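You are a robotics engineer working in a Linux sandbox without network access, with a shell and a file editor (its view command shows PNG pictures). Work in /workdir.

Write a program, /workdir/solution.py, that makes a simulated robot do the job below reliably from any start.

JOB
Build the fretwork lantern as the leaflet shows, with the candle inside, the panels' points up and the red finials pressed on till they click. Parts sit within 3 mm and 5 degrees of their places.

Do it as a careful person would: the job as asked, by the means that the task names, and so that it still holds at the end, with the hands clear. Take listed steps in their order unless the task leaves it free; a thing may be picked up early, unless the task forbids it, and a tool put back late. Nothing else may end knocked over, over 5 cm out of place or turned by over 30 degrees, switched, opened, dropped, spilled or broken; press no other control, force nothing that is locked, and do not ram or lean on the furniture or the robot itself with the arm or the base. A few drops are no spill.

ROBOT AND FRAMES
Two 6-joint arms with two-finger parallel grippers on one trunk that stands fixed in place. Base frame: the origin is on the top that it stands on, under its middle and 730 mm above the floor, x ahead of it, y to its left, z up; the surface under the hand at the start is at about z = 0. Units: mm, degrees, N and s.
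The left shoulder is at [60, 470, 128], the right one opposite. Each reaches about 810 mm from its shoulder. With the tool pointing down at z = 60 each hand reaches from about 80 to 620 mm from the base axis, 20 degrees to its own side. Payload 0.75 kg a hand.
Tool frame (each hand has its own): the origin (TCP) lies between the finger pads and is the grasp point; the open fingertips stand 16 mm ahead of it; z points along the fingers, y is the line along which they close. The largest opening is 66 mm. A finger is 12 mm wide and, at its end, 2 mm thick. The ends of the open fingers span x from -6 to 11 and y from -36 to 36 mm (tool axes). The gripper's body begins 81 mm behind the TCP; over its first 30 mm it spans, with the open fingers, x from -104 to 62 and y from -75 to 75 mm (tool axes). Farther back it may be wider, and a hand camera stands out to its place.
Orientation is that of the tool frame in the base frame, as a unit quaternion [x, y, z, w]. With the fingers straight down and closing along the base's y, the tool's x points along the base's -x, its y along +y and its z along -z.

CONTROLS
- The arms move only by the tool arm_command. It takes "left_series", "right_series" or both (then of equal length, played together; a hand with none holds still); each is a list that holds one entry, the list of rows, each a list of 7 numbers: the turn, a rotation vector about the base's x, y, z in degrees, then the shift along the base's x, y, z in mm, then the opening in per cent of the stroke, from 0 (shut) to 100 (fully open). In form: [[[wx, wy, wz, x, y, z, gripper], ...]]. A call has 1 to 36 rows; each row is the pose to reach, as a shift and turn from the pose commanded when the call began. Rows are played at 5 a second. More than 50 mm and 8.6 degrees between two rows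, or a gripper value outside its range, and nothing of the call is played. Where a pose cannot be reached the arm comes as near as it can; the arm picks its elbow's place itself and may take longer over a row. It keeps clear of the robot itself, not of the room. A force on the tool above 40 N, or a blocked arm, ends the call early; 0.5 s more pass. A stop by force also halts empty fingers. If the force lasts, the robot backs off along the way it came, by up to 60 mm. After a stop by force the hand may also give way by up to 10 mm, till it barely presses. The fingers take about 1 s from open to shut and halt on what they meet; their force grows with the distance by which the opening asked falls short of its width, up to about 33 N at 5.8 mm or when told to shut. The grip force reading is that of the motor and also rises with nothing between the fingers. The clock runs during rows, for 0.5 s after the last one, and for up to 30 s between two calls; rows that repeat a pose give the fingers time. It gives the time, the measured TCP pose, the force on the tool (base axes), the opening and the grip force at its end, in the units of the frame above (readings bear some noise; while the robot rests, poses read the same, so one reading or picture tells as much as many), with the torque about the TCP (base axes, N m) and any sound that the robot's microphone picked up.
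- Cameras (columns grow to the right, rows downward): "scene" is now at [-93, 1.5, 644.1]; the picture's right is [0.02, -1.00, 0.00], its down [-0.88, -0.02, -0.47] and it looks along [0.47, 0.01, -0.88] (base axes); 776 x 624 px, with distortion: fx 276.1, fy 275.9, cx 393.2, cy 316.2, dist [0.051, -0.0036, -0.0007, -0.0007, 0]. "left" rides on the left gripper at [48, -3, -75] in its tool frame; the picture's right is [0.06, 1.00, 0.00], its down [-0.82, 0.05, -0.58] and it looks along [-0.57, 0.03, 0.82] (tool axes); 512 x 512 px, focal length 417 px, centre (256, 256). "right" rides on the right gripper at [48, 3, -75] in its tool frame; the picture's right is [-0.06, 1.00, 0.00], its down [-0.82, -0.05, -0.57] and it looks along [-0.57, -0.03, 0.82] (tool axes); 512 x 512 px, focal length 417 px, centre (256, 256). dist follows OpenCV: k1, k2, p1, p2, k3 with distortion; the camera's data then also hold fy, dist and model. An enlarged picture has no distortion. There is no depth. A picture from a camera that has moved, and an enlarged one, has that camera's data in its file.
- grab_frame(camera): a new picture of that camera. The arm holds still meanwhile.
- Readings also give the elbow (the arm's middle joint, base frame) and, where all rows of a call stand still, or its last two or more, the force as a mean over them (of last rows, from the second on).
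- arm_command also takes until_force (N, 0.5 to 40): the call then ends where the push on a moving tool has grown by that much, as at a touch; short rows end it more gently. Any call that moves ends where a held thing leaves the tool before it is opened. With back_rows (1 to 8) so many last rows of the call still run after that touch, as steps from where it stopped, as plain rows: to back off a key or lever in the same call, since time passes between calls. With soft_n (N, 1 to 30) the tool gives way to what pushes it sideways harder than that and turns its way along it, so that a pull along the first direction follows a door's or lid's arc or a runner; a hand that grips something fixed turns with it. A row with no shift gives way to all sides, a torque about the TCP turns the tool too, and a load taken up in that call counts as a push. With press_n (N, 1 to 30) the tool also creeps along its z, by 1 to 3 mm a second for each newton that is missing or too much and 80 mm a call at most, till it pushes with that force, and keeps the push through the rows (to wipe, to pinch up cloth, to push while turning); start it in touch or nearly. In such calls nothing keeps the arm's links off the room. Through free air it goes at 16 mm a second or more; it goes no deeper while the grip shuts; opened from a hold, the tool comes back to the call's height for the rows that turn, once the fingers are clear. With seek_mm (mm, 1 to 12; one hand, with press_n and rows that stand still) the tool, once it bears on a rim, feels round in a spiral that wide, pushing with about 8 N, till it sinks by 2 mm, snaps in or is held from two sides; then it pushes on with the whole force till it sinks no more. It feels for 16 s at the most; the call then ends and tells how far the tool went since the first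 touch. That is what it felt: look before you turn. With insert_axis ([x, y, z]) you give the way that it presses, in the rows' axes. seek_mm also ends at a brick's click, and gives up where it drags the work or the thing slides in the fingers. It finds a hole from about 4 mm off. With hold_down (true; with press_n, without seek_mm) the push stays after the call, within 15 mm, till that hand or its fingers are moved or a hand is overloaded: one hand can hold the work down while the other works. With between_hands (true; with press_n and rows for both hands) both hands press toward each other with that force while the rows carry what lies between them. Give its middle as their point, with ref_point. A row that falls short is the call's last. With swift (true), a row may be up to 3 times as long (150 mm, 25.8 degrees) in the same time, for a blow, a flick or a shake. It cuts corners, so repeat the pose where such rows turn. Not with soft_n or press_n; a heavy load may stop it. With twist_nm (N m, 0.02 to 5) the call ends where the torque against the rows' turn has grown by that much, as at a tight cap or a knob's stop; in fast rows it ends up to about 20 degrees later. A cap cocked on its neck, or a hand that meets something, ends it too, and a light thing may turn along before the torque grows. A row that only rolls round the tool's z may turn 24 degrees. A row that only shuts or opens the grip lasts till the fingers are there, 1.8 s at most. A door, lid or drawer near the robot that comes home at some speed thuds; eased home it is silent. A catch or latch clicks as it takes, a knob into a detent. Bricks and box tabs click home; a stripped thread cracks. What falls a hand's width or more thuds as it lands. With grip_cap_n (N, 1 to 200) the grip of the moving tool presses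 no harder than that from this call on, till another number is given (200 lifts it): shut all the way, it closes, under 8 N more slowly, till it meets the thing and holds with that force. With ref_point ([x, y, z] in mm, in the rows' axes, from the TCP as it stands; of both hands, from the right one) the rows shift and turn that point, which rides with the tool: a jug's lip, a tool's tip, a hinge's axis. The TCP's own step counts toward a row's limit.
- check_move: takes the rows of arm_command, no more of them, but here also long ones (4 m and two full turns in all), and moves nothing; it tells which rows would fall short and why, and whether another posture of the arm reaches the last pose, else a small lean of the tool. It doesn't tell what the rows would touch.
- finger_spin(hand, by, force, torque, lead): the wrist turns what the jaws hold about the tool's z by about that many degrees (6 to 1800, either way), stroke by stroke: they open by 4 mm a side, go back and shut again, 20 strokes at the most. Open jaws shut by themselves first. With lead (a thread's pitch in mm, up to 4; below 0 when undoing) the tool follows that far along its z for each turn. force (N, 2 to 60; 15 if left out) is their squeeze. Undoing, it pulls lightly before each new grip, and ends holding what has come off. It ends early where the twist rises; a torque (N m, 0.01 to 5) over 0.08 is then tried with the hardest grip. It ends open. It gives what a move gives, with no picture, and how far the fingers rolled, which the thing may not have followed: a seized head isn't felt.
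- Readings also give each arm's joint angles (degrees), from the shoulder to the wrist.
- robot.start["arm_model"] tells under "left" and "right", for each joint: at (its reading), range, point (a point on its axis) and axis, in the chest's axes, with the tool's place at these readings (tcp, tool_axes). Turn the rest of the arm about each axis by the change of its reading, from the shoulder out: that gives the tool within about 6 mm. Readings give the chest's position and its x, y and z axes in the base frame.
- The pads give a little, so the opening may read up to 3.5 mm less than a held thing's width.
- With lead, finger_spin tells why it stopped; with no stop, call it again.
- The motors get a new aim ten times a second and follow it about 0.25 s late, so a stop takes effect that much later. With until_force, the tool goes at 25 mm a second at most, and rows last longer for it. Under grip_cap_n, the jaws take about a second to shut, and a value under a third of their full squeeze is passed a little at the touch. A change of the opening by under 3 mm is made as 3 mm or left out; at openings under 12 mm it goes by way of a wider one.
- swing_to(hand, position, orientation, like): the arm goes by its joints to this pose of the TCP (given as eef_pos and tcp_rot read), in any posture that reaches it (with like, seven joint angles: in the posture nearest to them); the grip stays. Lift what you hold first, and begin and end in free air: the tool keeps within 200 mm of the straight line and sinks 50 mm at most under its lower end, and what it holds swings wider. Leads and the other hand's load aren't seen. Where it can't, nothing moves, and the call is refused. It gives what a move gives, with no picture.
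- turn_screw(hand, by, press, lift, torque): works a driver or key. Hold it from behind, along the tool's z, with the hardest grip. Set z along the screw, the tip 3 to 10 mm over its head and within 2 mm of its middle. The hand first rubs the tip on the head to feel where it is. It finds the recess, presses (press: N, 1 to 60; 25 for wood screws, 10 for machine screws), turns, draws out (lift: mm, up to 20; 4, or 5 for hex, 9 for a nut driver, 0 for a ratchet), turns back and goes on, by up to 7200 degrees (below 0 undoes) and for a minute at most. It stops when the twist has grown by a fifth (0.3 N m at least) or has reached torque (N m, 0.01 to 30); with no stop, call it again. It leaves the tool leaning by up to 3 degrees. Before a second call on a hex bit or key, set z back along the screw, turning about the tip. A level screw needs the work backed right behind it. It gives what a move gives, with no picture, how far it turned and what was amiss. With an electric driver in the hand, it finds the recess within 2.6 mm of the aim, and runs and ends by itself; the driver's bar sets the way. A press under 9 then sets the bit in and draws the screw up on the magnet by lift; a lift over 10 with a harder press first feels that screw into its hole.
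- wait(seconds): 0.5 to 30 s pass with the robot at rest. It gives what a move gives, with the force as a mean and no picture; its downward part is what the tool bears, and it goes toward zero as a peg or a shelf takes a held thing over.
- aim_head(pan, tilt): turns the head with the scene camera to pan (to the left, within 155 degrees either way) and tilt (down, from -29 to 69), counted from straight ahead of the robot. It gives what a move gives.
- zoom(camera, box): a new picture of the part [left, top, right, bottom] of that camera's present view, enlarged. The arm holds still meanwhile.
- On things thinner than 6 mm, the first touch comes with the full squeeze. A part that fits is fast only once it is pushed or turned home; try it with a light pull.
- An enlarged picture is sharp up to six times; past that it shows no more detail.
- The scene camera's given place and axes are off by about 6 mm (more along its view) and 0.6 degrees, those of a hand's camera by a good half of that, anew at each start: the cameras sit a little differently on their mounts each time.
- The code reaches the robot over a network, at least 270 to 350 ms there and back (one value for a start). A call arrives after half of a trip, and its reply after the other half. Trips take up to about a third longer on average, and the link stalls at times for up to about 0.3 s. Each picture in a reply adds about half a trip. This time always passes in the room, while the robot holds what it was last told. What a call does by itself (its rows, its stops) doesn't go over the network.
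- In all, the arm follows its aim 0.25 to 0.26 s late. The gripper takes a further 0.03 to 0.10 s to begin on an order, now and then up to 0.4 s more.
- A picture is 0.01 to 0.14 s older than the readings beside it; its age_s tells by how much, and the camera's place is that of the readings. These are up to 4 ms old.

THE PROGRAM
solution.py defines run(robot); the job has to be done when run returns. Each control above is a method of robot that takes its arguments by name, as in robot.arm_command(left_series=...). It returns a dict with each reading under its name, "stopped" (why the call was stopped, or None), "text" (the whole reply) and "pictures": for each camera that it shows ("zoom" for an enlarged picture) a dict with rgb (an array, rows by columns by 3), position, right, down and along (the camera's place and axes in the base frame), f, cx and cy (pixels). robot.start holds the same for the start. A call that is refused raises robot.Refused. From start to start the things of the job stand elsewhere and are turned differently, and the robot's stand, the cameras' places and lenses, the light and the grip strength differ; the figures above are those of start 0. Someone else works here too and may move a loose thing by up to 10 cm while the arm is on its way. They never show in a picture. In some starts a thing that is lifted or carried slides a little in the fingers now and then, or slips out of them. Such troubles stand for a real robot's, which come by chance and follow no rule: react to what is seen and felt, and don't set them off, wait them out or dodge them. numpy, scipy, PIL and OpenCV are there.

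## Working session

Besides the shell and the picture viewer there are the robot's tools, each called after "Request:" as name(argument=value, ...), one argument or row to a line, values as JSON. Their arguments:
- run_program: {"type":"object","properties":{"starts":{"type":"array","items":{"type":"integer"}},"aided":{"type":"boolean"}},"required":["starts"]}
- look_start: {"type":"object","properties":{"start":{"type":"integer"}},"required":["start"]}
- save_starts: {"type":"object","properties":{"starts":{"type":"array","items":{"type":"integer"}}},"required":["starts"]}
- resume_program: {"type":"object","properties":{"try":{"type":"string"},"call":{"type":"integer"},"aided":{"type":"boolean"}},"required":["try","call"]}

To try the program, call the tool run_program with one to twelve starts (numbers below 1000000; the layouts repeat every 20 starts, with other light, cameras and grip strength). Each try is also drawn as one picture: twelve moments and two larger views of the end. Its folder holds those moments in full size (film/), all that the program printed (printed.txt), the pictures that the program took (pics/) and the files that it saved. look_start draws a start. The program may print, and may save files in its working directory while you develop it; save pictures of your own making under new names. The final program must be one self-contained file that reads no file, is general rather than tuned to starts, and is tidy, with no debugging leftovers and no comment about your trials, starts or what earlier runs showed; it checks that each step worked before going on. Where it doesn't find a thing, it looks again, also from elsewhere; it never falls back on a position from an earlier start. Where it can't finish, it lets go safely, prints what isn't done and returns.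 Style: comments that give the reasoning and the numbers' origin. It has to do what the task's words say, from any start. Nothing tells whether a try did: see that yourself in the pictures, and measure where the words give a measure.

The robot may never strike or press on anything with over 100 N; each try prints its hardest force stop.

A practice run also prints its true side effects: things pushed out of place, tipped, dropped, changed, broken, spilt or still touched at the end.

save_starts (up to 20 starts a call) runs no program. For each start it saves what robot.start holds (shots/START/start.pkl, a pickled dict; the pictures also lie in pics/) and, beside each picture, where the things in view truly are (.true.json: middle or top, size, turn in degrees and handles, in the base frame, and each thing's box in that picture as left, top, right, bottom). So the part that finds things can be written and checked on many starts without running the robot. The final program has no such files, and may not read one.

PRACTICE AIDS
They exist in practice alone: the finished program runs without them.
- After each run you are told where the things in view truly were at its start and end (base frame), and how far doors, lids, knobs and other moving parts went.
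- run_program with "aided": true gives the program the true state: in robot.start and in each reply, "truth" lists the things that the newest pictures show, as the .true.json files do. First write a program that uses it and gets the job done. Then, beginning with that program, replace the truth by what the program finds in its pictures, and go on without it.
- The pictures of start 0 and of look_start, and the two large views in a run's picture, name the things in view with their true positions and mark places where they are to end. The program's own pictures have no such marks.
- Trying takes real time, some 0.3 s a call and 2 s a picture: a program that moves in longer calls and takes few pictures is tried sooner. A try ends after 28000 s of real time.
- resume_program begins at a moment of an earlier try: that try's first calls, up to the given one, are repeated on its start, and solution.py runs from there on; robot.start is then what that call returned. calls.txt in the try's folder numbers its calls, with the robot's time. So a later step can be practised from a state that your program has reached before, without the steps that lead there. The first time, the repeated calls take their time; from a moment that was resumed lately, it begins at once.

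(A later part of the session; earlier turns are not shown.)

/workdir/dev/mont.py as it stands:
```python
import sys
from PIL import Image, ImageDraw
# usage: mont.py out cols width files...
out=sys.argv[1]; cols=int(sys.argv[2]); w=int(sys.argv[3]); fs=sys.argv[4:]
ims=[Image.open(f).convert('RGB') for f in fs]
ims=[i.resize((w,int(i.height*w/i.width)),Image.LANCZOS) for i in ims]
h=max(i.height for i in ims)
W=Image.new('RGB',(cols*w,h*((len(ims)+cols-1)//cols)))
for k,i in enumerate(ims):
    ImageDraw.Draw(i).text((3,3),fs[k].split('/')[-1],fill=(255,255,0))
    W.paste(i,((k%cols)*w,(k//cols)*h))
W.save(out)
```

Request:
run_program(
  starts=[1000,1001,1003,1004,1005,1006,1007,1008,1009,1010,1012,1013],
)

```text
start 1000: the program ran to its end; ended at 1292 s after 563 calls; force stops 0; side effects: none; picture: runs/058_start1000/film.png
truly, at the start (base frame, mm): lantern foot middle [220.0, 24.0, 11.0], turned 168.0 degrees; grooved post middle [173.0, 336.0, 75.0], turned 0.0 degrees; fretwork panel middle [303.0, 322.0, 56.0], turned 0.0 degrees; grooved post middle [173.0, 282.0, 75.0], turned 90.0 degrees; fretwork panel middle [303.0, 268.0, 56.0], turned 0.0 degrees; grooved post middle [173.0, 228.0, 75.0], turned -90.0 degrees; fretwork panel middle [303.0, 218.0, 56.0], turned 0.0 degrees; grooved post middle [173.0, 174.0, 75.0], turned 0.0 degrees; fretwork panel middle [303.0, 168.0, 56.0], turned 0.0 degrees; brass candle cup middle [429.0, -285.0, 7.0], turned 40.0 degrees; votive candle middle [160.0, -102.0, 20.0], turned -34.0 degrees; lantern roof middle [348.0, -155.0, 17.0], turned -90.0 degrees; brass cowl middle [39.0, -316.0, 20.0], turned -137.0 degrees; wooden finial middle [341.0, -352.0, 12.0], turned -132.0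 degrees; wooden finial middle [384.0, 98.0, 12.0], turned -40.0 degrees; wooden finial middle [362.0, 46.0, 12.0], turned -123.0 degrees
truly, at the end (base frame, mm): lantern foot middle [239.0, 58.0, 11.0], turned 149.0 degrees; grooved post middle [302.0, 74.0, 77.0], turned -30.0 degrees; fretwork panel middle [278.0, 35.0, 74.0], turned 60.0 degrees; grooved post middle [222.0, 121.0, 77.0], turned 59.0 degrees; fretwork panel middle [262.0, 98.0, 74.0], turned -31.0 degrees; grooved post middle [255.0, -5.0, 77.0], turned -121.0 degrees; fretwork panel middle [199.0, 81.0, 74.0], turned 59.0 degrees; grooved post middle [176.0, 42.0, 77.0], turned 149.0 degrees; fretwork panel middle [215.0, 18.0, 74.0], turned -30.0 degrees; votive candle middle [239.0, 57.0, 40.0], turned -49.0 degrees; lantern roof middle [239.0, 58.0, 132.0], turned -30.0 degrees; brass cowl middle [238.0, 58.0, 150.0], turned 148.0 degrees; wooden finial middle [222.0, 121.0, 149.0], turned -163.0 degrees; wooden finial middle [176.0, 42.0, 149.0], turned 120.0 degrees; wooden finial middle [255.0, -5.0, 149.0], turned -150.0 degrees; wooden finial middle [302.0, 74.0, 149.0], turned 162.0 degrees
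Trouble: the right arm was stopped: stopped in row 8 (right hand): the held thing left the tool; the commanded pose is now the measured one.
The lantern is built.

start 1001: the program ran to its end; ended at 1345 s after 617 calls; force stops 0; side effects: none; picture: runs/058_start1001/film.png
truly, at the start (base frame, mm): lantern foot middle [342.0, 39.0, 11.0], turned 165.0 degrees; grooved post middle [273.0, 336.0, 75.0], turned 0.0 degrees; fretwork panel middle [403.0, 322.0, 56.0], turned 0.0 degrees; grooved post middle [273.0, 282.0, 75.0], turned 90.0 degrees; fretwork panel middle [403.0, 268.0, 56.0], turned 0.0 degrees; grooved post middle [273.0, 228.0, 75.0], turned -90.0 degrees; fretwork panel middle [403.0, 218.0, 56.0], turned 0.0 degrees; grooved post middle [273.0, 174.0, 75.0], turned 0.0 degrees; fretwork panel middle [403.0, 168.0, 56.0], turned 0.0 degrees; brass candle cup middle [96.0, 53.0, 7.0], turned -50.0 degrees; votive candle middle [109.0, -230.0, 20.0], turned 85.0 degrees; lantern roof middle [418.0, -128.0, 15.0], turned -89.0 degrees; brass cowl middle [216.0, -140.0, 20.0], turned 118.0 degrees; wooden finial middle [280.0, -270.0, 12.0], turned -18.0 degrees; wooden finial middle [342.0, -265.0, 12.0], turned 111.0 degrees; wooden finial middle [435.0, -312.0, 12.0], turned -131.0 degrees
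truly, at the end (base frame, mm): lantern foot middle [270.0, 38.0, 11.0], turned -110.0 degrees; grooved post middle [297.0, -21.0, 77.0], turned -110.0 degrees; fretwork panel middle [254.0, -5.0, 74.0], turned 160.0 degrees; grooved post middle [210.0, 11.0, 77.0], turned 160.0 degrees; fretwork panel middle [313.0, 23.0, 74.0], turned 70.0 degrees; grooved post middle [329.0, 66.0, 77.0], turned -20.0 degrees; fretwork panel middle [285.0, 82.0, 74.0], turned -20.0 degrees; grooved post middle [242.0, 97.0, 77.0], turned 70.0 degrees; fretwork panel middle [226.0, 54.0, 74.0], turned 70.0 degrees; brass candle cup middle [269.0, 39.0, 24.0], turned -85.0 degrees; votive candle middle [270.0, 40.0, 40.0], turned 80.0 degrees; lantern roof middle [270.0, 39.0, 132.0], turned 160.0 degrees; brass cowl middle [270.0, 40.0, 150.0], turned 128.0 degrees; wooden finial middle [242.0, 97.0, 149.0], turned 7.0 degrees; wooden finial middle [297.0, -21.0, 149.0], turned -129.0 degrees; wooden finial middle [329.0, 66.0, 149.0], turned -60.0 degrees
Trouble: the roof isn't where it was.
The lantern is built.

start 1003: the program ran to its end; ended at 1349 s after 606 calls; force stops 0; side effects: none; picture: runs/058_start1003/film.png
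truly, at the start (base frame, mm): lantern foot middle [228.0, 40.0, 11.0], turned -85.0 degrees; grooved post middle [173.0, 336.0, 75.0], turned 0.0 degrees; fretwork panel middle [303.0, 322.0, 56.0], turned 0.0 degrees; grooved post middle [173.0, 282.0, 75.0], turned 90.0 degrees; fretwork panel middle [303.0, 268.0, 56.0], turned 0.0 degrees; grooved post middle [173.0, 228.0, 75.0], turned -90.0 degrees; fretwork panel middle [303.0, 218.0, 56.0], turned 0.0 degrees; grooved post middle [173.0, 174.0, 75.0], turned 0.0 degrees; fretwork panel middle [303.0, 168.0, 56.0], turned 0.0 degrees; brass candle cup middle [177.0, -354.0, 7.0], turned -34.0 degrees; votive candle middle [339.0, -47.0, 20.0], turned 141.0 degrees; lantern roof middle [348.0, -155.0, 17.0], turned -90.0 degrees; brass cowl middle [20.0, -289.0, 20.0], turned 144.0 degrees; wooden finial middle [98.0, -332.0, 12.0], turned -17.0 degrees; wooden finial middle [27.0, -76.0, 12.0], turned -121.0 degrees; wooden finial middle [82.0, -84.0, 12.0], turned 78.0 degrees
truly, at the end (base frame, mm): lantern foot middle [241.0, 41.0, 11.0], turned -110.0 degrees; grooved post middle [183.0, 13.0, 77.0], turned 160.0 degrees; fretwork panel middle [285.0, 26.0, 74.0], turned -109.0 degrees; grooved post middle [214.0, 100.0, 77.0], turned 70.0 degrees; fretwork panel middle [257.0, 84.0, 74.0], turned -20.0 degrees; grooved post middle [269.0, -18.0, 77.0], turned -110.0 degrees; fretwork panel middle [198.0, 57.0, 74.0], turned -110.0 degrees; grooved post middle [301.0, 69.0, 77.0], turned -20.0 degrees; fretwork panel middle [226.0, -3.0, 74.0], turned 160.0 degrees; brass candle cup middle [242.0, 41.0, 24.0], turned -84.0 degrees; votive candle middle [242.0, 42.0, 40.0], turned 121.0 degrees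; lantern roof middle [241.0, 42.0, 132.0], turned -110.0 degrees; brass cowl middle [242.0, 42.0, 150.0], turned 94.0 degrees; wooden finial middle [301.0, 69.0, 149.0], turned -147.0 degrees; wooden finial middle [182.0, 13.0, 149.0], turned 175.0 degrees; wooden finial middle [214.0, 100.0, 149.0], turned 40.0 degrees
The lantern is built.

start 1004: the program ran to its end; ended at 1535 s after 691 calls; force stops 0; side effects: none; picture: runs/058_start1004/film.png
truly, at the start (base frame, mm): lantern foot middle [274.0, 1.0, 11.0], turned -96.0 degrees; grooved post middle [173.0, 336.0, 75.0], turned 0.0 degrees; fretwork panel middle [303.0, 322.0, 56.0], turned 0.0 degrees; grooved post middle [173.0, 282.0, 75.0], turned 90.0 degrees; fretwork panel middle [303.0, 268.0, 56.0], turned 0.0 degrees; grooved post middle [173.0, 228.0, 75.0], turned -90.0 degrees; fretwork panel middle [303.0, 218.0, 56.0], turned 0.0 degrees; grooved post middle [173.0, 174.0, 75.0], turned 0.0 degrees; fretwork panel middle [303.0, 168.0, 56.0], turned 0.0 degrees; brass candle cup middle [117.0, -346.0, 7.0], turned -74.0 degrees; votive candle middle [205.0, -247.0, 20.0], turned -50.0 degrees; lantern roof middle [348.0, -155.0, 17.0], turned -90.0 degrees; brass cowl middle [454.0, -298.0, 20.0], turned -39.0 degrees; wooden finial middle [153.0, -104.0, 12.0], turned -131.0 degrees; wooden finial middle [80.0, -181.0, 12.0], turned 163.0 degrees; wooden finial middle [104.0, -286.0, 12.0], turned 137.0 degrees
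truly, at the end (base frame, mm): lantern foot middle [278.0, 36.0, 11.0], turned -111.0 degrees; grooved post middle [337.0, 63.0, 77.0], turned -21.0 degrees; fretwork panel middle [321.0, 20.0, 74.0], turned 69.0 degrees; grooved post middle [251.0, 96.0, 77.0], turned 69.0 degrees; fretwork panel middle [295.0, 79.0, 74.0], turned -20.0 degrees; grooved post middle [304.0, -23.0, 77.0], turned -111.0 degrees; fretwork panel middle [235.0, 52.0, 74.0], turned -111.0 degrees; grooved post middle [218.0, 9.0, 77.0], turned 159.0 degrees; fretwork panel middle [262.0, -8.0, 74.0], turned 159.0 degrees; brass candle cup middle [278.0, 37.0, 24.0], turned -156.0 degrees; votive candle middle [277.0, 38.0, 40.0], turned -41.0 degrees; lantern roof middle [278.0, 36.0, 132.0], turned -111.0 degrees; brass cowl middle [278.0, 36.0, 150.0], turned 0.0 degrees; wooden finial middle [338.0, 63.0, 149.0], turned 178.0 degrees; wooden finial middle [218.0, 9.0, 149.0], turned 172.0 degrees; wooden finial middle [251.0, 96.0, 149.0], turned 42.0 degrees
Trouble: the cup isn't where it was.
Trouble: the cup isn't where it was.
Trouble: the cup isn't where it was.
Trouble: the cup isn't where it was.
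Trouble: the lantern isn't where it was.
The lantern is built.

start 1005: the program ran to its end; ended at 1426 s after 626 calls; force stops 0; side effects: none; picture: runs/058_start1005/film.png
truly, at the start (base frame, mm): lantern foot middle [108.0, 209.0, 11.0], turned 134.0 degrees; grooved post middle [223.0, 286.0, 75.0], turned 0.0 degrees; fretwork panel middle [353.0, 272.0, 56.0], turned 0.0 degrees; grooved post middle [223.0, 232.0, 75.0], turned 90.0 degrees; fretwork panel middle [353.0, 218.0, 56.0], turned 0.0 degrees; grooved post middle [223.0, 178.0, 75.0], turned -90.0 degrees; fretwork panel middle [353.0, 168.0, 56.0], turned 0.0 degrees; grooved post middle [223.0, 124.0, 75.0], turned 0.0 degrees; fretwork panel middle [353.0, 118.0, 56.0], turned 0.0 degrees; brass candle cup middle [241.0, -238.0, 7.0], turned 68.0 degrees; votive candle middle [386.0, -37.0, 20.0], turned 10.0 degrees; lantern roof middle [398.0, -205.0, 17.0], turned -90.0 degrees; brass cowl middle [91.0, -244.0, 20.0], turned 33.0 degrees; wooden finial middle [300.0, -401.0, 12.0], turned 104.0 degrees; wooden finial middle [326.0, 63.0, 12.0], turned -43.0 degrees; wooden finial middle [257.0, 38.0, 12.0], turned -90.0 degrees
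truly, at the end (base frame, mm): lantern foot middle [303.0, 18.0, 11.0], turned -110.0 degrees; grooved post middle [276.0, 77.0, 77.0], turned 70.0 degrees; fretwork panel middle [288.0, -26.0, 74.0], turned 159.0 degrees; grooved post middle [244.0, -9.0, 77.0], turned 159.0 degrees; fretwork panel middle [347.0, 1.0, 74.0], turned 70.0 degrees; grooved post middle [362.0, 45.0, 77.0], turned -20.0 degrees; fretwork panel middle [320.0, 61.0, 74.0], turned -20.0 degrees; grooved post middle [331.0, -42.0, 77.0], turned -110.0 degrees; fretwork panel middle [261.0, 34.0, 74.0], turned -110.0 degrees; votive candle middle [304.0, 19.0, 40.0], turned 65.0 degrees; lantern roof middle [303.0, 18.0, 132.0], turned -20.0 degrees; brass cowl middle [304.0, 17.0, 150.0], turned -51.0 degrees; wooden finial middle [276.0, 77.0, 149.0], turned -169.0 degrees; wooden finial middle [362.0, 45.0, 149.0], turned 56.0 degrees; wooden finial middle [244.0, -9.0, 149.0], turned 37.0 degrees; wooden finial middle [331.0, -42.0, 149.0], turned -166.0 degrees
The lantern is built.

start 1006: the program ran to its end; ended at 1305 s after 583 calls; force stops 0; side effects: none; picture: runs/058_start1006/film.png
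truly, at the start (base frame, mm): lantern foot middle [190.0, 42.0, 11.0], turned -89.0 degrees; grooved post middle [173.0, 336.0, 75.0], turned 0.0 degrees; fretwork panel middle [303.0, 322.0, 56.0], turned 0.0 degrees; grooved post middle [173.0, 282.0, 75.0], turned 90.0 degrees; fretwork panel middle [303.0, 268.0, 56.0], turned 0.0 degrees; grooved post middle [173.0, 228.0, 75.0], turned -90.0 degrees; fretwork panel middle [303.0, 218.0, 56.0], turned 0.0 degrees; grooved post middle [173.0, 174.0, 75.0], turned 0.0 degrees; fretwork panel middle [303.0, 168.0, 56.0], turned 0.0 degrees; brass candle cup middle [66.0, -161.0, 7.0], turned -152.0 degrees; votive candle middle [149.0, -76.0, 20.0], turned 18.0 degrees; lantern roof middle [348.0, -155.0, 17.0], turned -90.0 degrees; brass cowl middle [316.0, 21.0, 20.0], turned 95.0 degrees; wooden finial middle [222.0, -220.0, 12.0], turned 128.0 degrees; wooden finial middle [165.0, -340.0, 12.0], turned -39.0 degrees; wooden finial middle [252.0, -292.0, 12.0], turned 70.0 degrees
truly, at the end (base frame, mm): lantern foot middle [253.0, 40.0, 11.0], turned -110.0 degrees; grooved post middle [194.0, 12.0, 77.0], turned 161.0 degrees; fretwork panel middle [297.0, 24.0, 74.0], turned 70.0 degrees; grooved post middle [226.0, 99.0, 77.0], turned 70.0 degrees; fretwork panel middle [269.0, 83.0, 74.0], turned -20.0 degrees; grooved post middle [280.0, -20.0, 77.0], turned -110.0 degrees; fretwork panel middle [209.0, 56.0, 74.0], turned -110.0 degrees; grooved post middle [312.0, 67.0, 77.0], turned -20.0 degrees; fretwork panel middle [237.0, -3.0, 74.0], turned 159.0 degrees; brass candle cup middle [252.0, 40.0, 24.0], turned -157.0 degrees; votive candle middle [252.0, 40.0, 40.0], turned 28.0 degrees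; lantern roof middle [253.0, 40.0, 132.0], turned -20.0 degrees; brass cowl middle [253.0, 40.0, 150.0], turned 120.0 degrees; wooden finial middle [280.0, -20.0, 149.0], turned 108.0 degrees; wooden finial middle [194.0, 12.0, 149.0], turned -104.0 degrees; wooden finial middle [226.0, 99.0, 149.0], turned 97.0 degrees
Trouble: the right arm can't reach that far.
Trouble: the finial can't be put in its place as it is held.
The lantern is built.

start 1007: the program ran to its end; ended at 1404 s after 623 calls; force stops 0; side effects: none; picture: runs/058_start1007/film.png
truly, at the start (base frame, mm): lantern foot middle [175.0, -36.0, 11.0], turned 37.0 degrees; grooved post middle [173.0, 336.0, 75.0], turned 0.0 degrees; fretwork panel middle [303.0, 322.0, 56.0], turned 0.0 degrees; grooved post middle [173.0, 282.0, 75.0], turned 90.0 degrees; fretwork panel middle [303.0, 268.0, 56.0], turned 0.0 degrees; grooved post middle [173.0, 228.0, 75.0], turned -90.0 degrees; fretwork panel middle [303.0, 218.0, 56.0], turned 0.0 degrees; grooved post middle [173.0, 174.0, 75.0], turned 0.0 degrees; fretwork panel middle [303.0, 168.0, 56.0], turned 0.0 degrees; brass candle cup middle [203.0, -280.0, 7.0], turned 0.0 degrees; votive candle middle [109.0, -173.0, 20.0], turned 37.0 degrees; lantern roof middle [359.0, -154.0, 17.0], turned -94.0 degrees; brass cowl middle [272.0, -381.0, 20.0], turned 103.0 degrees; wooden finial middle [-10.0, -204.0, 12.0], turned -68.0 degrees; wooden finial middle [18.0, 91.0, 12.0], turned 13.0 degrees; wooden finial middle [47.0, -130.0, 12.0], turned 5.0 degrees
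truly, at the end (base frame, mm): lantern foot middle [261.0, 43.0, 11.0], turned 70.0 degrees; grooved post middle [320.0, 71.0, 77.0], turned -20.0 degrees; fretwork panel middle [305.0, 27.0, 74.0], turned 70.0 degrees; grooved post middle [233.0, 102.0, 77.0], turned 70.0 degrees; fretwork panel middle [276.0, 86.0, 74.0], turned -20.0 degrees; grooved post middle [289.0, -16.0, 77.0], turned -110.0 degrees; fretwork panel middle [217.0, 58.0, 74.0], turned -110.0 degrees; grooved post middle [202.0, 15.0, 77.0], turned 160.0 degrees; fretwork panel middle [245.0, -1.0, 74.0], turned 160.0 degrees; brass candle cup middle [261.0, 44.0, 24.0], turned -5.0 degrees; votive candle middle [261.0, 45.0, 40.0], turned -27.0 degrees; lantern roof middle [261.0, 44.0, 132.0], turned -20.0 degrees; brass cowl middle [260.0, 43.0, 150.0], turned 145.0 degrees; wooden finial middle [202.0, 15.0, 149.0], turned -133.0 degrees; wooden finial middle [289.0, -16.0, 149.0], turned 81.0 degrees; wooden finial middle [233.0, 102.0, 149.0], turned -30.0 degrees
Trouble: the right arm was stopped: stopped in row 4 (right hand): the held thing left the tool; the commanded pose is now the measured one.
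The lantern is built.

start 1008: the program ran to its end; ended at 1344 s after 615 calls; force stops 0; side effects: none; picture: runs/058_start1008/film.png
truly, at the start (base frame, mm): lantern foot middle [345.0, 14.0, 11.0], turned 114.0 degrees; grooved post middle [273.0, 336.0, 75.0], turned 0.0 degrees; fretwork panel middle [403.0, 322.0, 56.0], turned 0.0 degrees; grooved post middle [273.0, 282.0, 75.0], turned 90.0 degrees; fretwork panel middle [403.0, 268.0, 56.0], turned 0.0 degrees; grooved post middle [273.0, 228.0, 75.0], turned -90.0 degrees; fretwork panel middle [403.0, 218.0, 56.0], turned 0.0 degrees; grooved post middle [273.0, 174.0, 75.0], turned 0.0 degrees; fretwork panel middle [403.0, 168.0, 56.0], turned 0.0 degrees; brass candle cup middle [71.0, -155.0, 7.0], turned 108.0 degrees; votive candle middle [243.0, -334.0, 20.0], turned 145.0 degrees; lantern roof middle [394.0, -205.0, 14.0], turned -97.0 degrees; brass cowl middle [530.0, -343.0, 20.0], turned 41.0 degrees; wooden finial middle [77.0, 145.0, 12.0], turned -52.0 degrees; wooden finial middle [157.0, -76.0, 12.0], turned 97.0 degrees; wooden finial middle [263.0, -252.0, 12.0], turned 37.0 degrees
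truly, at the end (base frame, mm): lantern foot middle [269.0, 41.0, 11.0], turned 160.0 degrees; grooved post middle [209.0, 14.0, 77.0], turned 160.0 degrees; fretwork panel middle [312.0, 26.0, 74.0], turned 70.0 degrees; grooved post middle [241.0, 101.0, 77.0], turned 70.0 degrees; grooved post middle [296.0, -18.0, 77.0], turned -110.0 degrees; fretwork panel middle [225.0, 58.0, 74.0], turned 69.0 degrees; grooved post middle [328.0, 69.0, 77.0], turned -20.0 degrees; fretwork panel middle [252.0, -2.0, 74.0], turned 160.0 degrees; brass candle cup middle [269.0, 42.0, 24.0], turned 102.0 degrees; votive candle middle [269.0, 43.0, 40.0], turned 170.0 degrees; lantern roof middle [268.0, 42.0, 132.0], turned 160.0 degrees; brass cowl middle [268.0, 41.0, 150.0], turned 96.0 degrees; wooden finial middle [209.0, 14.0, 149.0], turned -72.0 degrees; wooden finial middle [241.0, 101.0, 149.0], turned 62.0 degrees; wooden finial middle [296.0, -18.0, 149.0], turned 66.0 degrees; wooden finial middle [328.0, 69.0, 149.0], turned 127.0 degrees
The lantern is built.

start 1009: the program ran to its end; ended at 1316 s after 586 calls; force stops 0; side effects: none; picture: runs/058_start1009/film.png
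truly, at the start (base frame, mm): lantern foot middle [109.0, 232.0, 11.0], turned -30.0 degrees; grooved post middle [273.0, 336.0, 75.0], turned 0.0 degrees; fretwork panel middle [403.0, 322.0, 56.0], turned 0.0 degrees; grooved post middle [273.0, 282.0, 75.0], turned 90.0 degrees; fretwork panel middle [403.0, 268.0, 56.0], turned 0.0 degrees; grooved post middle [273.0, 228.0, 75.0], turned -90.0 degrees; fretwork panel middle [403.0, 218.0, 56.0], turned 0.0 degrees; grooved post middle [273.0, 174.0, 75.0], turned 0.0 degrees; fretwork panel middle [403.0, 168.0, 56.0], turned 0.0 degrees; brass candle cup middle [414.0, 57.0, 7.0], turned -171.0 degrees; votive candle middle [163.0, -150.0, 20.0], turned -67.0 degrees; lantern roof middle [454.0, -181.0, 17.0], turned -88.0 degrees; brass cowl middle [367.0, -318.0, 20.0], turned 157.0 degrees; wooden finial middle [475.0, 126.0, 12.0], turned 69.0 degrees; wooden finial middle [227.0, -300.0, 12.0], turned 180.0 degrees; wooden finial middle [398.0, -16.0, 12.0], turned 169.0 degrees
truly, at the end (base frame, mm): lantern foot middle [255.0, 55.0, 11.0], turned -20.0 degrees; grooved post middle [196.0, 27.0, 77.0], turned 160.0 degrees; grooved post middle [227.0, 114.0, 77.0], turned 71.0 degrees; grooved post middle [283.0, -4.0, 77.0], turned -110.0 degrees; fretwork panel middle [212.0, 70.0, 74.0], turned 70.0 degrees; grooved post middle [314.0, 83.0, 77.0], turned -20.0 degrees; fretwork panel middle [240.0, 11.0, 74.0], turned -19.0 degrees; votive candle middle [255.0, 54.0, 40.0], turned -86.0 degrees; lantern roof middle [255.0, 55.0, 132.0], turned -109.0 degrees; brass cowl middle [256.0, 55.0, 150.0], turned -147.0 degrees; wooden finial middle [314.0, 83.0, 149.0], turned 78.0 degrees;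 wooden finial middle [196.0, 27.0, 149.0], turned 175.0 degrees; wooden finial middle [283.0, -4.0, 149.0], turned 179.0 degrees; wooden finial middle [227.0, 114.0, 149.0], turned 72.0 degrees; sliding fretwork lid middle [156.0, 790.0, 22.0], turned -90.0 degrees
The lantern is built.

start 1010: the program ran to its end; ended at 1457 s after 655 calls; force stops 0; side effects: none; picture: runs/058_start1010/film.png
truly, at the start (base frame, mm): lantern foot middle [246.0, 8.0, 11.0], turned -93.0 degrees; grooved post middle [173.0, 336.0, 75.0], turned 0.0 degrees; fretwork panel middle [303.0, 322.0, 56.0], turned 0.0 degrees; grooved post middle [173.0, 282.0, 75.0], turned 90.0 degrees; fretwork panel middle [303.0, 268.0, 56.0], turned 0.0 degrees; grooved post middle [173.0, 228.0, 75.0], turned -90.0 degrees; fretwork panel middle [303.0, 218.0, 56.0], turned 0.0 degrees; grooved post middle [173.0, 174.0, 75.0], turned 0.0 degrees; fretwork panel middle [303.0, 168.0, 56.0], turned 0.0 degrees; brass candle cup middle [42.0, -166.0, 7.0], turned -49.0 degrees; votive candle middle [383.0, 9.0, 20.0], turned 137.0 degrees; lantern roof middle [348.0, -155.0, 17.0], turned -90.0 degrees; brass cowl middle [207.0, -284.0, 20.0], turned -100.0 degrees; wooden finial middle [230.0, -186.0, 12.0], turned 90.0 degrees; wooden finial middle [116.0, 14.0, 12.0], turned -22.0 degrees; wooden finial middle [76.0, -34.0, 12.0], turned 59.0 degrees
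truly, at the end (base frame, mm): lantern foot middle [262.0, 42.0, 11.0], turned -109.0 degrees; grooved post middle [203.0, 14.0, 77.0], turned 161.0 degrees; grooved post middle [234.0, 101.0, 77.0], turned 71.0 degrees; grooved post middle [290.0, -16.0, 77.0], turned -110.0 degrees; fretwork panel middle [218.0, 58.0, 74.0], turned -110.0 degrees; fretwork panel middle [247.0, -1.0, 74.0], turned 161.0 degrees; votive candle middle [262.0, 42.0, 40.0], turned 132.0 degrees; lantern roof middle [261.0, 42.0, 132.0], turned -20.0 degrees; brass cowl middle [261.0, 41.0, 150.0], turned -75.0 degrees; wooden finial middle [290.0, -16.0, 149.0], turned 55.0 degrees; wooden finial middle [321.0, 70.0, 149.0], turned -89.0 degrees; wooden finial middle [234.0, 101.0, 149.0], turned 51.0 degrees; wooden finial middle [203.0, 14.0, 149.0], turned 85.0 degrees
Trouble: the finial isn't where it was.
Trouble: the right arm was stopped: out of reach.
Trouble: the right arm was stopped: out of reach.
Trouble: the right arm was stopped: out of reach.
The lantern is built.

start 1012: the program ran to its end; ended at 619 s after 286 calls; force stops 0; side effects: none; picture: runs/058_start1012/film.png
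truly, at the start (base frame, mm): lantern foot middle [272.0, 61.0, 11.0], turned 77.0 degrees; grooved post middle [173.0, 336.0, 75.0], turned 0.0 degrees; fretwork panel middle [303.0, 322.0, 56.0], turned 0.0 degrees; grooved post middle [173.0, 282.0, 75.0], turned 90.0 degrees; fretwork panel middle [303.0, 268.0, 56.0], turned 0.0 degrees; grooved post middle [173.0, 228.0, 75.0], turned -90.0 degrees; fretwork panel middle [303.0, 218.0, 56.0], turned 0.0 degrees; grooved post middle [173.0, 174.0, 75.0], turned 0.0 degrees; fretwork panel middle [303.0, 168.0, 56.0], turned 0.0 degrees; brass candle cup middle [147.0, -103.0, 7.0], turned 26.0 degrees; votive candle middle [96.0, -239.0, 20.0], turned 138.0 degrees; lantern roof middle [342.0, -158.0, 17.0], turned -93.0 degrees; brass cowl middle [337.0, -390.0, 20.0], turned -13.0 degrees; wooden finial middle [198.0, -326.0, 12.0], turned -88.0 degrees; wooden finial middle [430.0, -255.0, 12.0], turned 165.0 degrees; wooden finial middle [173.0, -202.0, 12.0], turned 109.0 degrees
truly, at the end (base frame, mm): lantern foot middle [271.0, 60.0, 11.0], turned 78.0 degrees; grooved post middle [216.0, 20.0, 78.0], turned 168.0 degrees; fretwork panel middle [228.0, 68.0, 83.0], turned -105.0 degrees; grooved post middle [239.0, 119.0, 78.0], turned 78.0 degrees; fretwork panel middle [303.0, 268.0, 56.0], turned 0.0 degrees; grooved post middle [307.0, 6.0, 77.0], turned -102.0 degrees; fretwork panel middle [303.0, 218.0, 56.0], turned 0.0 degrees; grooved post middle [326.0, 95.0, 77.0], turned -12.0 degrees; fretwork panel middle [303.0, 168.0, 56.0], turned 0.0 degrees; brass candle cup middle [271.0, 60.0, 24.0], turned -59.0 degrees; votive candle middle [271.0, 60.0, 40.0], turned 111.0 degrees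; lantern roof middle [342.0, -158.0, 17.0], turned -93.0 degrees; brass cowl middle [337.0, -390.0, 20.0], turned -13.0 degrees; wooden finial middle [198.0, -326.0, 12.0], turned -88.0 degrees; wooden finial middle [430.0, -255.0, 12.0], turned 165.0 degrees; wooden finial middle [173.0, -202.0, 12.0], turned 109.0 degrees
Trouble: the panel has caught on something.
Trouble: the panel is jammed in the lantern.
Not yet built in: panel (4), roof (1), finial (4), cowl (1)

start 1013: the program ran to its end; ended at 1305 s after 604 calls; force stops 0; side effects: none; picture: runs/058_start1013/film.png
truly, at the start (base frame, mm): lantern foot middle [336.0, 64.0, 11.0], turned -158.0 degrees; grooved post middle [273.0, 336.0, 75.0], turned 0.0 degrees; fretwork panel middle [403.0, 322.0, 56.0], turned 0.0 degrees; grooved post middle [273.0, 282.0, 75.0], turned 90.0 degrees; fretwork panel middle [403.0, 268.0, 56.0], turned 0.0 degrees; grooved post middle [273.0, 228.0, 75.0], turned -90.0 degrees; fretwork panel middle [403.0, 218.0, 56.0], turned 0.0 degrees; grooved post middle [273.0, 174.0, 75.0], turned 0.0 degrees; fretwork panel middle [403.0, 168.0, 56.0], turned 0.0 degrees; brass candle cup middle [489.0, -244.0, 7.0], turned 71.0 degrees; votive candle middle [348.0, -134.0, 20.0], turned 60.0 degrees; lantern roof middle [466.0, -129.0, 16.0], turned -91.0 degrees; brass cowl middle [174.0, -157.0, 20.0], turned -175.0 degrees; wooden finial middle [342.0, -219.0, 12.0], turned -159.0 degrees; wooden finial middle [239.0, -74.0, 12.0], turned -40.0 degrees; wooden finial middle [126.0, -242.0, 12.0], turned -131.0 degrees
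truly, at the end (base frame, mm): lantern foot middle [283.0, 64.0, 11.0], turned 170.0 degrees; grooved post middle [320.0, 10.0, 77.0], turned -100.0 degrees; fretwork panel middle [238.0, 72.0, 74.0], turned -100.0 degrees; grooved post middle [229.0, 27.0, 77.0], turned 169.0 degrees; fretwork panel middle [274.0, 18.0, 74.0], turned 170.0 degrees; grooved post middle [336.0, 101.0, 77.0], turned -10.0 degrees; fretwork panel middle [328.0, 55.0, 74.0], turned -100.0 degrees; grooved post middle [246.0, 117.0, 77.0], turned 80.0 degrees; fretwork panel middle [291.0, 109.0, 74.0], turned -10.0 degrees; lantern roof middle [283.0, 64.0, 132.0], turned -100.0 degrees; brass cowl middle [284.0, 64.0, 150.0], turned 176.0 degrees; wooden finial middle [320.0, 10.0, 149.0], turned -155.0 degrees; wooden finial middle [246.0, 117.0, 149.0], turned -20.0 degrees; wooden finial middle [229.0, 27.0, 149.0], turned -139.0 degrees; wooden finial middle [336.0, 101.0, 149.0], turned 94.0 degrees; sliding fretwork lid middle [156.0, 790.0, 22.0], turned -90.0 degrees
The lantern is built.
```

```bash
cd /workdir && du -sh runs/058_start1000/* | sort -h | tail -4; for d in runs/00*_* runs/01*_* runs/02*_* runs/03*_*; do rm -rf $d/pics $d/fit $d/film; done; df -h /workdir | tail -1; grep -n "" runs/058_start1012/log.txt | sed -n '/checkpoint install6/,$p' | cut -c1-200
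```

```text
15M	runs/058_start1000/cp_install9.pkl
15M	runs/058_start1000/cp_place_foot0.pkl
27M	runs/058_start1000/fit
88M	runs/058_start1000/pics
/dev/vda        252G   45G   37G  56% /
141:248 523 checkpoint install6
142:248 523 panel direct left 0.2 lean 10 [306.0, 320.1, 3.9, -2.6, 0.1, 0.4] [231.2, 68.9, 22.0, -0.0, -0.0, -103.6]
143:250 532    seen 1.0 [ 1.03 -1.84  0.45 -0.44 -0.39 -0.11]
144:252 537       settle [ 1.15 -1.22 -0.41] [-0.03 -0.11  0.13] [ 0.11  0.23 -0.19  0.02 -0.18  0.21]
145:253 539       settle [ 0.18 -0.23  0.99] [-0.11 -0.24  0.21] [ 0.01 -0.25  0.04  0.02 -0.08  0.21]
146:254 541       settle [ 0.27 -0.03  0.96] [-0.26 -0.21 -0.12] [-0.1  -0.24  0.05  0.12 -0.08 -0.29]
147:255 542       settle [ 0.11  0.7  -0.38] [ 0.17  0.09 -0.37] [-0.01  0.13 -0.06 -0.18  0.12 -0.29]
148:258 547    hold [-0.68 -0.21 -0.89 -0.15 -0.32  0.08] 2.9
149:259 555    lookout -1.09 [ 181.36 -288.76  137.48] 15
150:263 562       reg 0.86/484 [ 0.06  0.13 -0.26] 0.95/869 [ 0.01  0.66 -0.19] 0.95/707 [ 0.03 -0.05 -0.13]
151:263 562       guides [-0.37  0.76 -0.16  0.39]
152:263 562    aim 0 miss [ 3.23  0.68 27.21] turn [0.87 0.37 0.1 ] reg [-0.22 -0.28 -0.3 ]
153:263 562       settle [3.23 0.68 0.21] [0.96 0.29 0.33] [-0.37  1.38 -2.1  -0.16  1.71 -0.26]
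154:264 566       settle [0.44 0.76 0.06] [-0.04  0.02  0.24] [-0.12 -0.15  0.22  0.06 -0.09  0.14]
155:265 569       settle [ 0.79  0.85 -0.32] [-0.08 -0.02  0.26] [-0.15 -0.2   0.36  0.03 -0.23  0.14]
156:266 571       settle [-1.02  2.06  1.81] [ 0.27  0.07 -0.26] [ 0.06 -0.2  -0.03 -0.07  0.47 -0.26]
157:271 576       reg 0.75/393 [ 0.14  0.16 -0.57] 0.83/808 [-0.17  0.79 -0.26] 0.76/661 [-0.48 -0.01  0.81]
158:271 576       guides [-0.42  0.86  3.7   0.94]
159:271 576    try 1 miss [ 0.04 -2.38 -5.84] -5.8 turn [ 0.02  0.1  -0.48] F [0.3, 1.0, -1.5] reg [ 0.01 -0.36 -0.58]
160:272 581    lower 85 0.0 [-0.36 -3.44 87.95 -0.67 -0.04 -0.19] [0.1, -0.3, 0.3]
161:273 585    lower 57 0.0 [ 0.12 -2.06 57.65 -0.2  -0.04 -0.09] [0.1, -3.1, 0.3]
162:274 588    lower 29 0.0 [ 0.67 -2.59 31.01 -0.48 -0.13 -0.17] [0.4, -0.7, 0.3]
163:275 592    lower 0 3.0 [ 1.83 -3.28  8.84 -1.05 -0.52 -0.28] [-0.2, 0.8, 12.5]
164:278 592       reg 0.54/188 [ 0.32 -0.02 -0.38] 0.67/727 [ 0.2  -0.1   0.01] 0.35/374 [ 0.27 -0.26  0.06]
165:278 592    looked [ 0.48 -4.39  8.44] 1.6
166:278 592 TROUBLE the panel has caught on something
167:281 599    drawn out 0.65 [0.56 4.47 4.6  5.12 1.52 1.39]
168:284 607 TROUBLE the panel is jammed in the lantern
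169:286 619 END cpu 67.792152352
```

```bash
cd /workdir && R=runs/058_start1012/fit; ls $R | tail -12 | tr '\n' ' '; python3 dev/mont.py /tmp/m.png 3 620 $R/0269.jpg $R/0270.jpg $R/0271.jpg $R/0276.jpg $R/0277.jpg $R/0278.jpg; awk '$1>=261' runs/058_start1012/fits.txt | cut -c1-170; du -sh runs/04* | sort -h | tail -2
```

```text
0250.jpg 0258.jpg 0261.jpg 0262.jpg 0263.jpg 0269.jpg 0270.jpg 0271.jpg 0276.jpg 0277.jpg 0278.jpg 0281.jpg 262 lantern 0.95 262:674/707 moved [ 0.07  0.02 -0.   -0.02  0.   -0.03] sd [0.05 0.03 0.03 0.02 0.02 0.03]
261 lantern 0.86 261:419/484 moved [ 0.06  0.13 -0.26  0.09 -0.09  0.23] sd [0.11 0.1  0.2  0.05 0.06 0.05]
263 lantern 0.95 263:832/869 moved [ 0.01  0.66 -0.19  0.14  0.18  0.27] sd [0.08 0.12 0.08 0.04 0.03 0.03]
262 lantern 0.95 262:675/707 moved [ 0.03 -0.05 -0.13 -0.05  0.02 -0.  ] sd [0.12 0.05 0.2  0.03 0.04 0.03]
261 panel 0.93 261:81/82 263:71/82 262:86/94 moved [-0.16  0.42  0.42  0.16  0.07 -0.04] sd [0.08 0.07 0.09 0.06 0.05 0.07]
261 post 0.95 - 263:218/228 262:178/187 moved [-0.13  0.06 -0.15 -0.    0.22 -0.11] sd [0.09 0.06 0.05 0.04 0.06 0.22]
261 post 0.95 261:68/75 263:174/182 262:217/226 moved [-0.12 -0.02  0.05 -0.   -0.01  0.05] sd [0.1  0.07 0.06 0.04 0.06 0.24]
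270 lantern 0.76 270:517/663 moved [ 0.11  0.04  0.01 -0.    0.01 -0.06] sd [0.06 0.03 0.03 0.02 0.02 0.03]
269 lantern 0.75 269:299/393 moved [ 0.14  0.16 -0.57  0.13 -0.04  0.3 ] sd [0.12 0.1  0.22 0.05 0.06 0.06]
271 lantern 0.83 271:669/808 moved [-0.17  0.79 -0.26  0.06  0.13  0.26] sd [0.08 0.13 0.09 0.04 0.03 0.03]
270 lantern 0.76 270:518/661 moved [-0.48 -0.01  0.81  0.01  0.02  0.  ] sd [0.15 0.05 0.25 0.03 0.04 0.03]
269 panel 0.97 269:78/82 271:86/87 270:100/103 moved [-0.05 -0.21 -0.12 -0.09  0.03  0.03] sd [0.08 0.08 0.08 0.06 0.05 0.07]
269 post 0.95 269:0/1 271:207/218 270:166/173 moved [-0.14 -0.08 -0.13 -0.06  0.17 -0.08] sd [0.09 0.06 0.06 0.04 0.06 0.23]
269 post 0.84 269:89/122 271:122/157 270:199/207 moved [-0.03 -0.02  0.03 -2.13  0.15  0.14] sd [0.1  0.07 0.07 0.05 0.06 0.24]
277 lantern 0.34 277:146/374 moved [ 0.27 -0.2   0.   -0.   -0.    0.28] sd [0.07 0.07 0.03 0.02 0.02 0.06]
276 lantern 0.54 276:106/188 moved [ 0.32 -0.02 -0.38 -0.02 -0.06 -0.02] sd [0.1  0.11 0.15 0.06 0.05 0.08]
278 lantern 0.67 278:494/727 moved [ 0.2  -0.1   0.01  0.09  0.12  0.41] sd [0.09 0.17 0.11 0.04 0.04 0.04]
277 lantern 0.35 277:152/374 moved [ 0.27 -0.26  0.06 -0.02 -0.06  0.2 ] sd [0.2  0.09 0.36 0.05 0.06 0.06]
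276 panel 0.92 276:70/71 278:35/47 277:35/37 moved [-2.56 -0.5   0.67 -0.3   1.59 -0.87] sd [0.11 0.38 0.11 0.21 0.07 0.09]
281 lantern 0.65 281:221/359 moved [0.56 4.47 4.6  5.12 1.52 1.39] sd [0.34 0.1  0.65 0.05 0.07 0.08]
446M	runs/045_start99
575M	runs/045_start90
```

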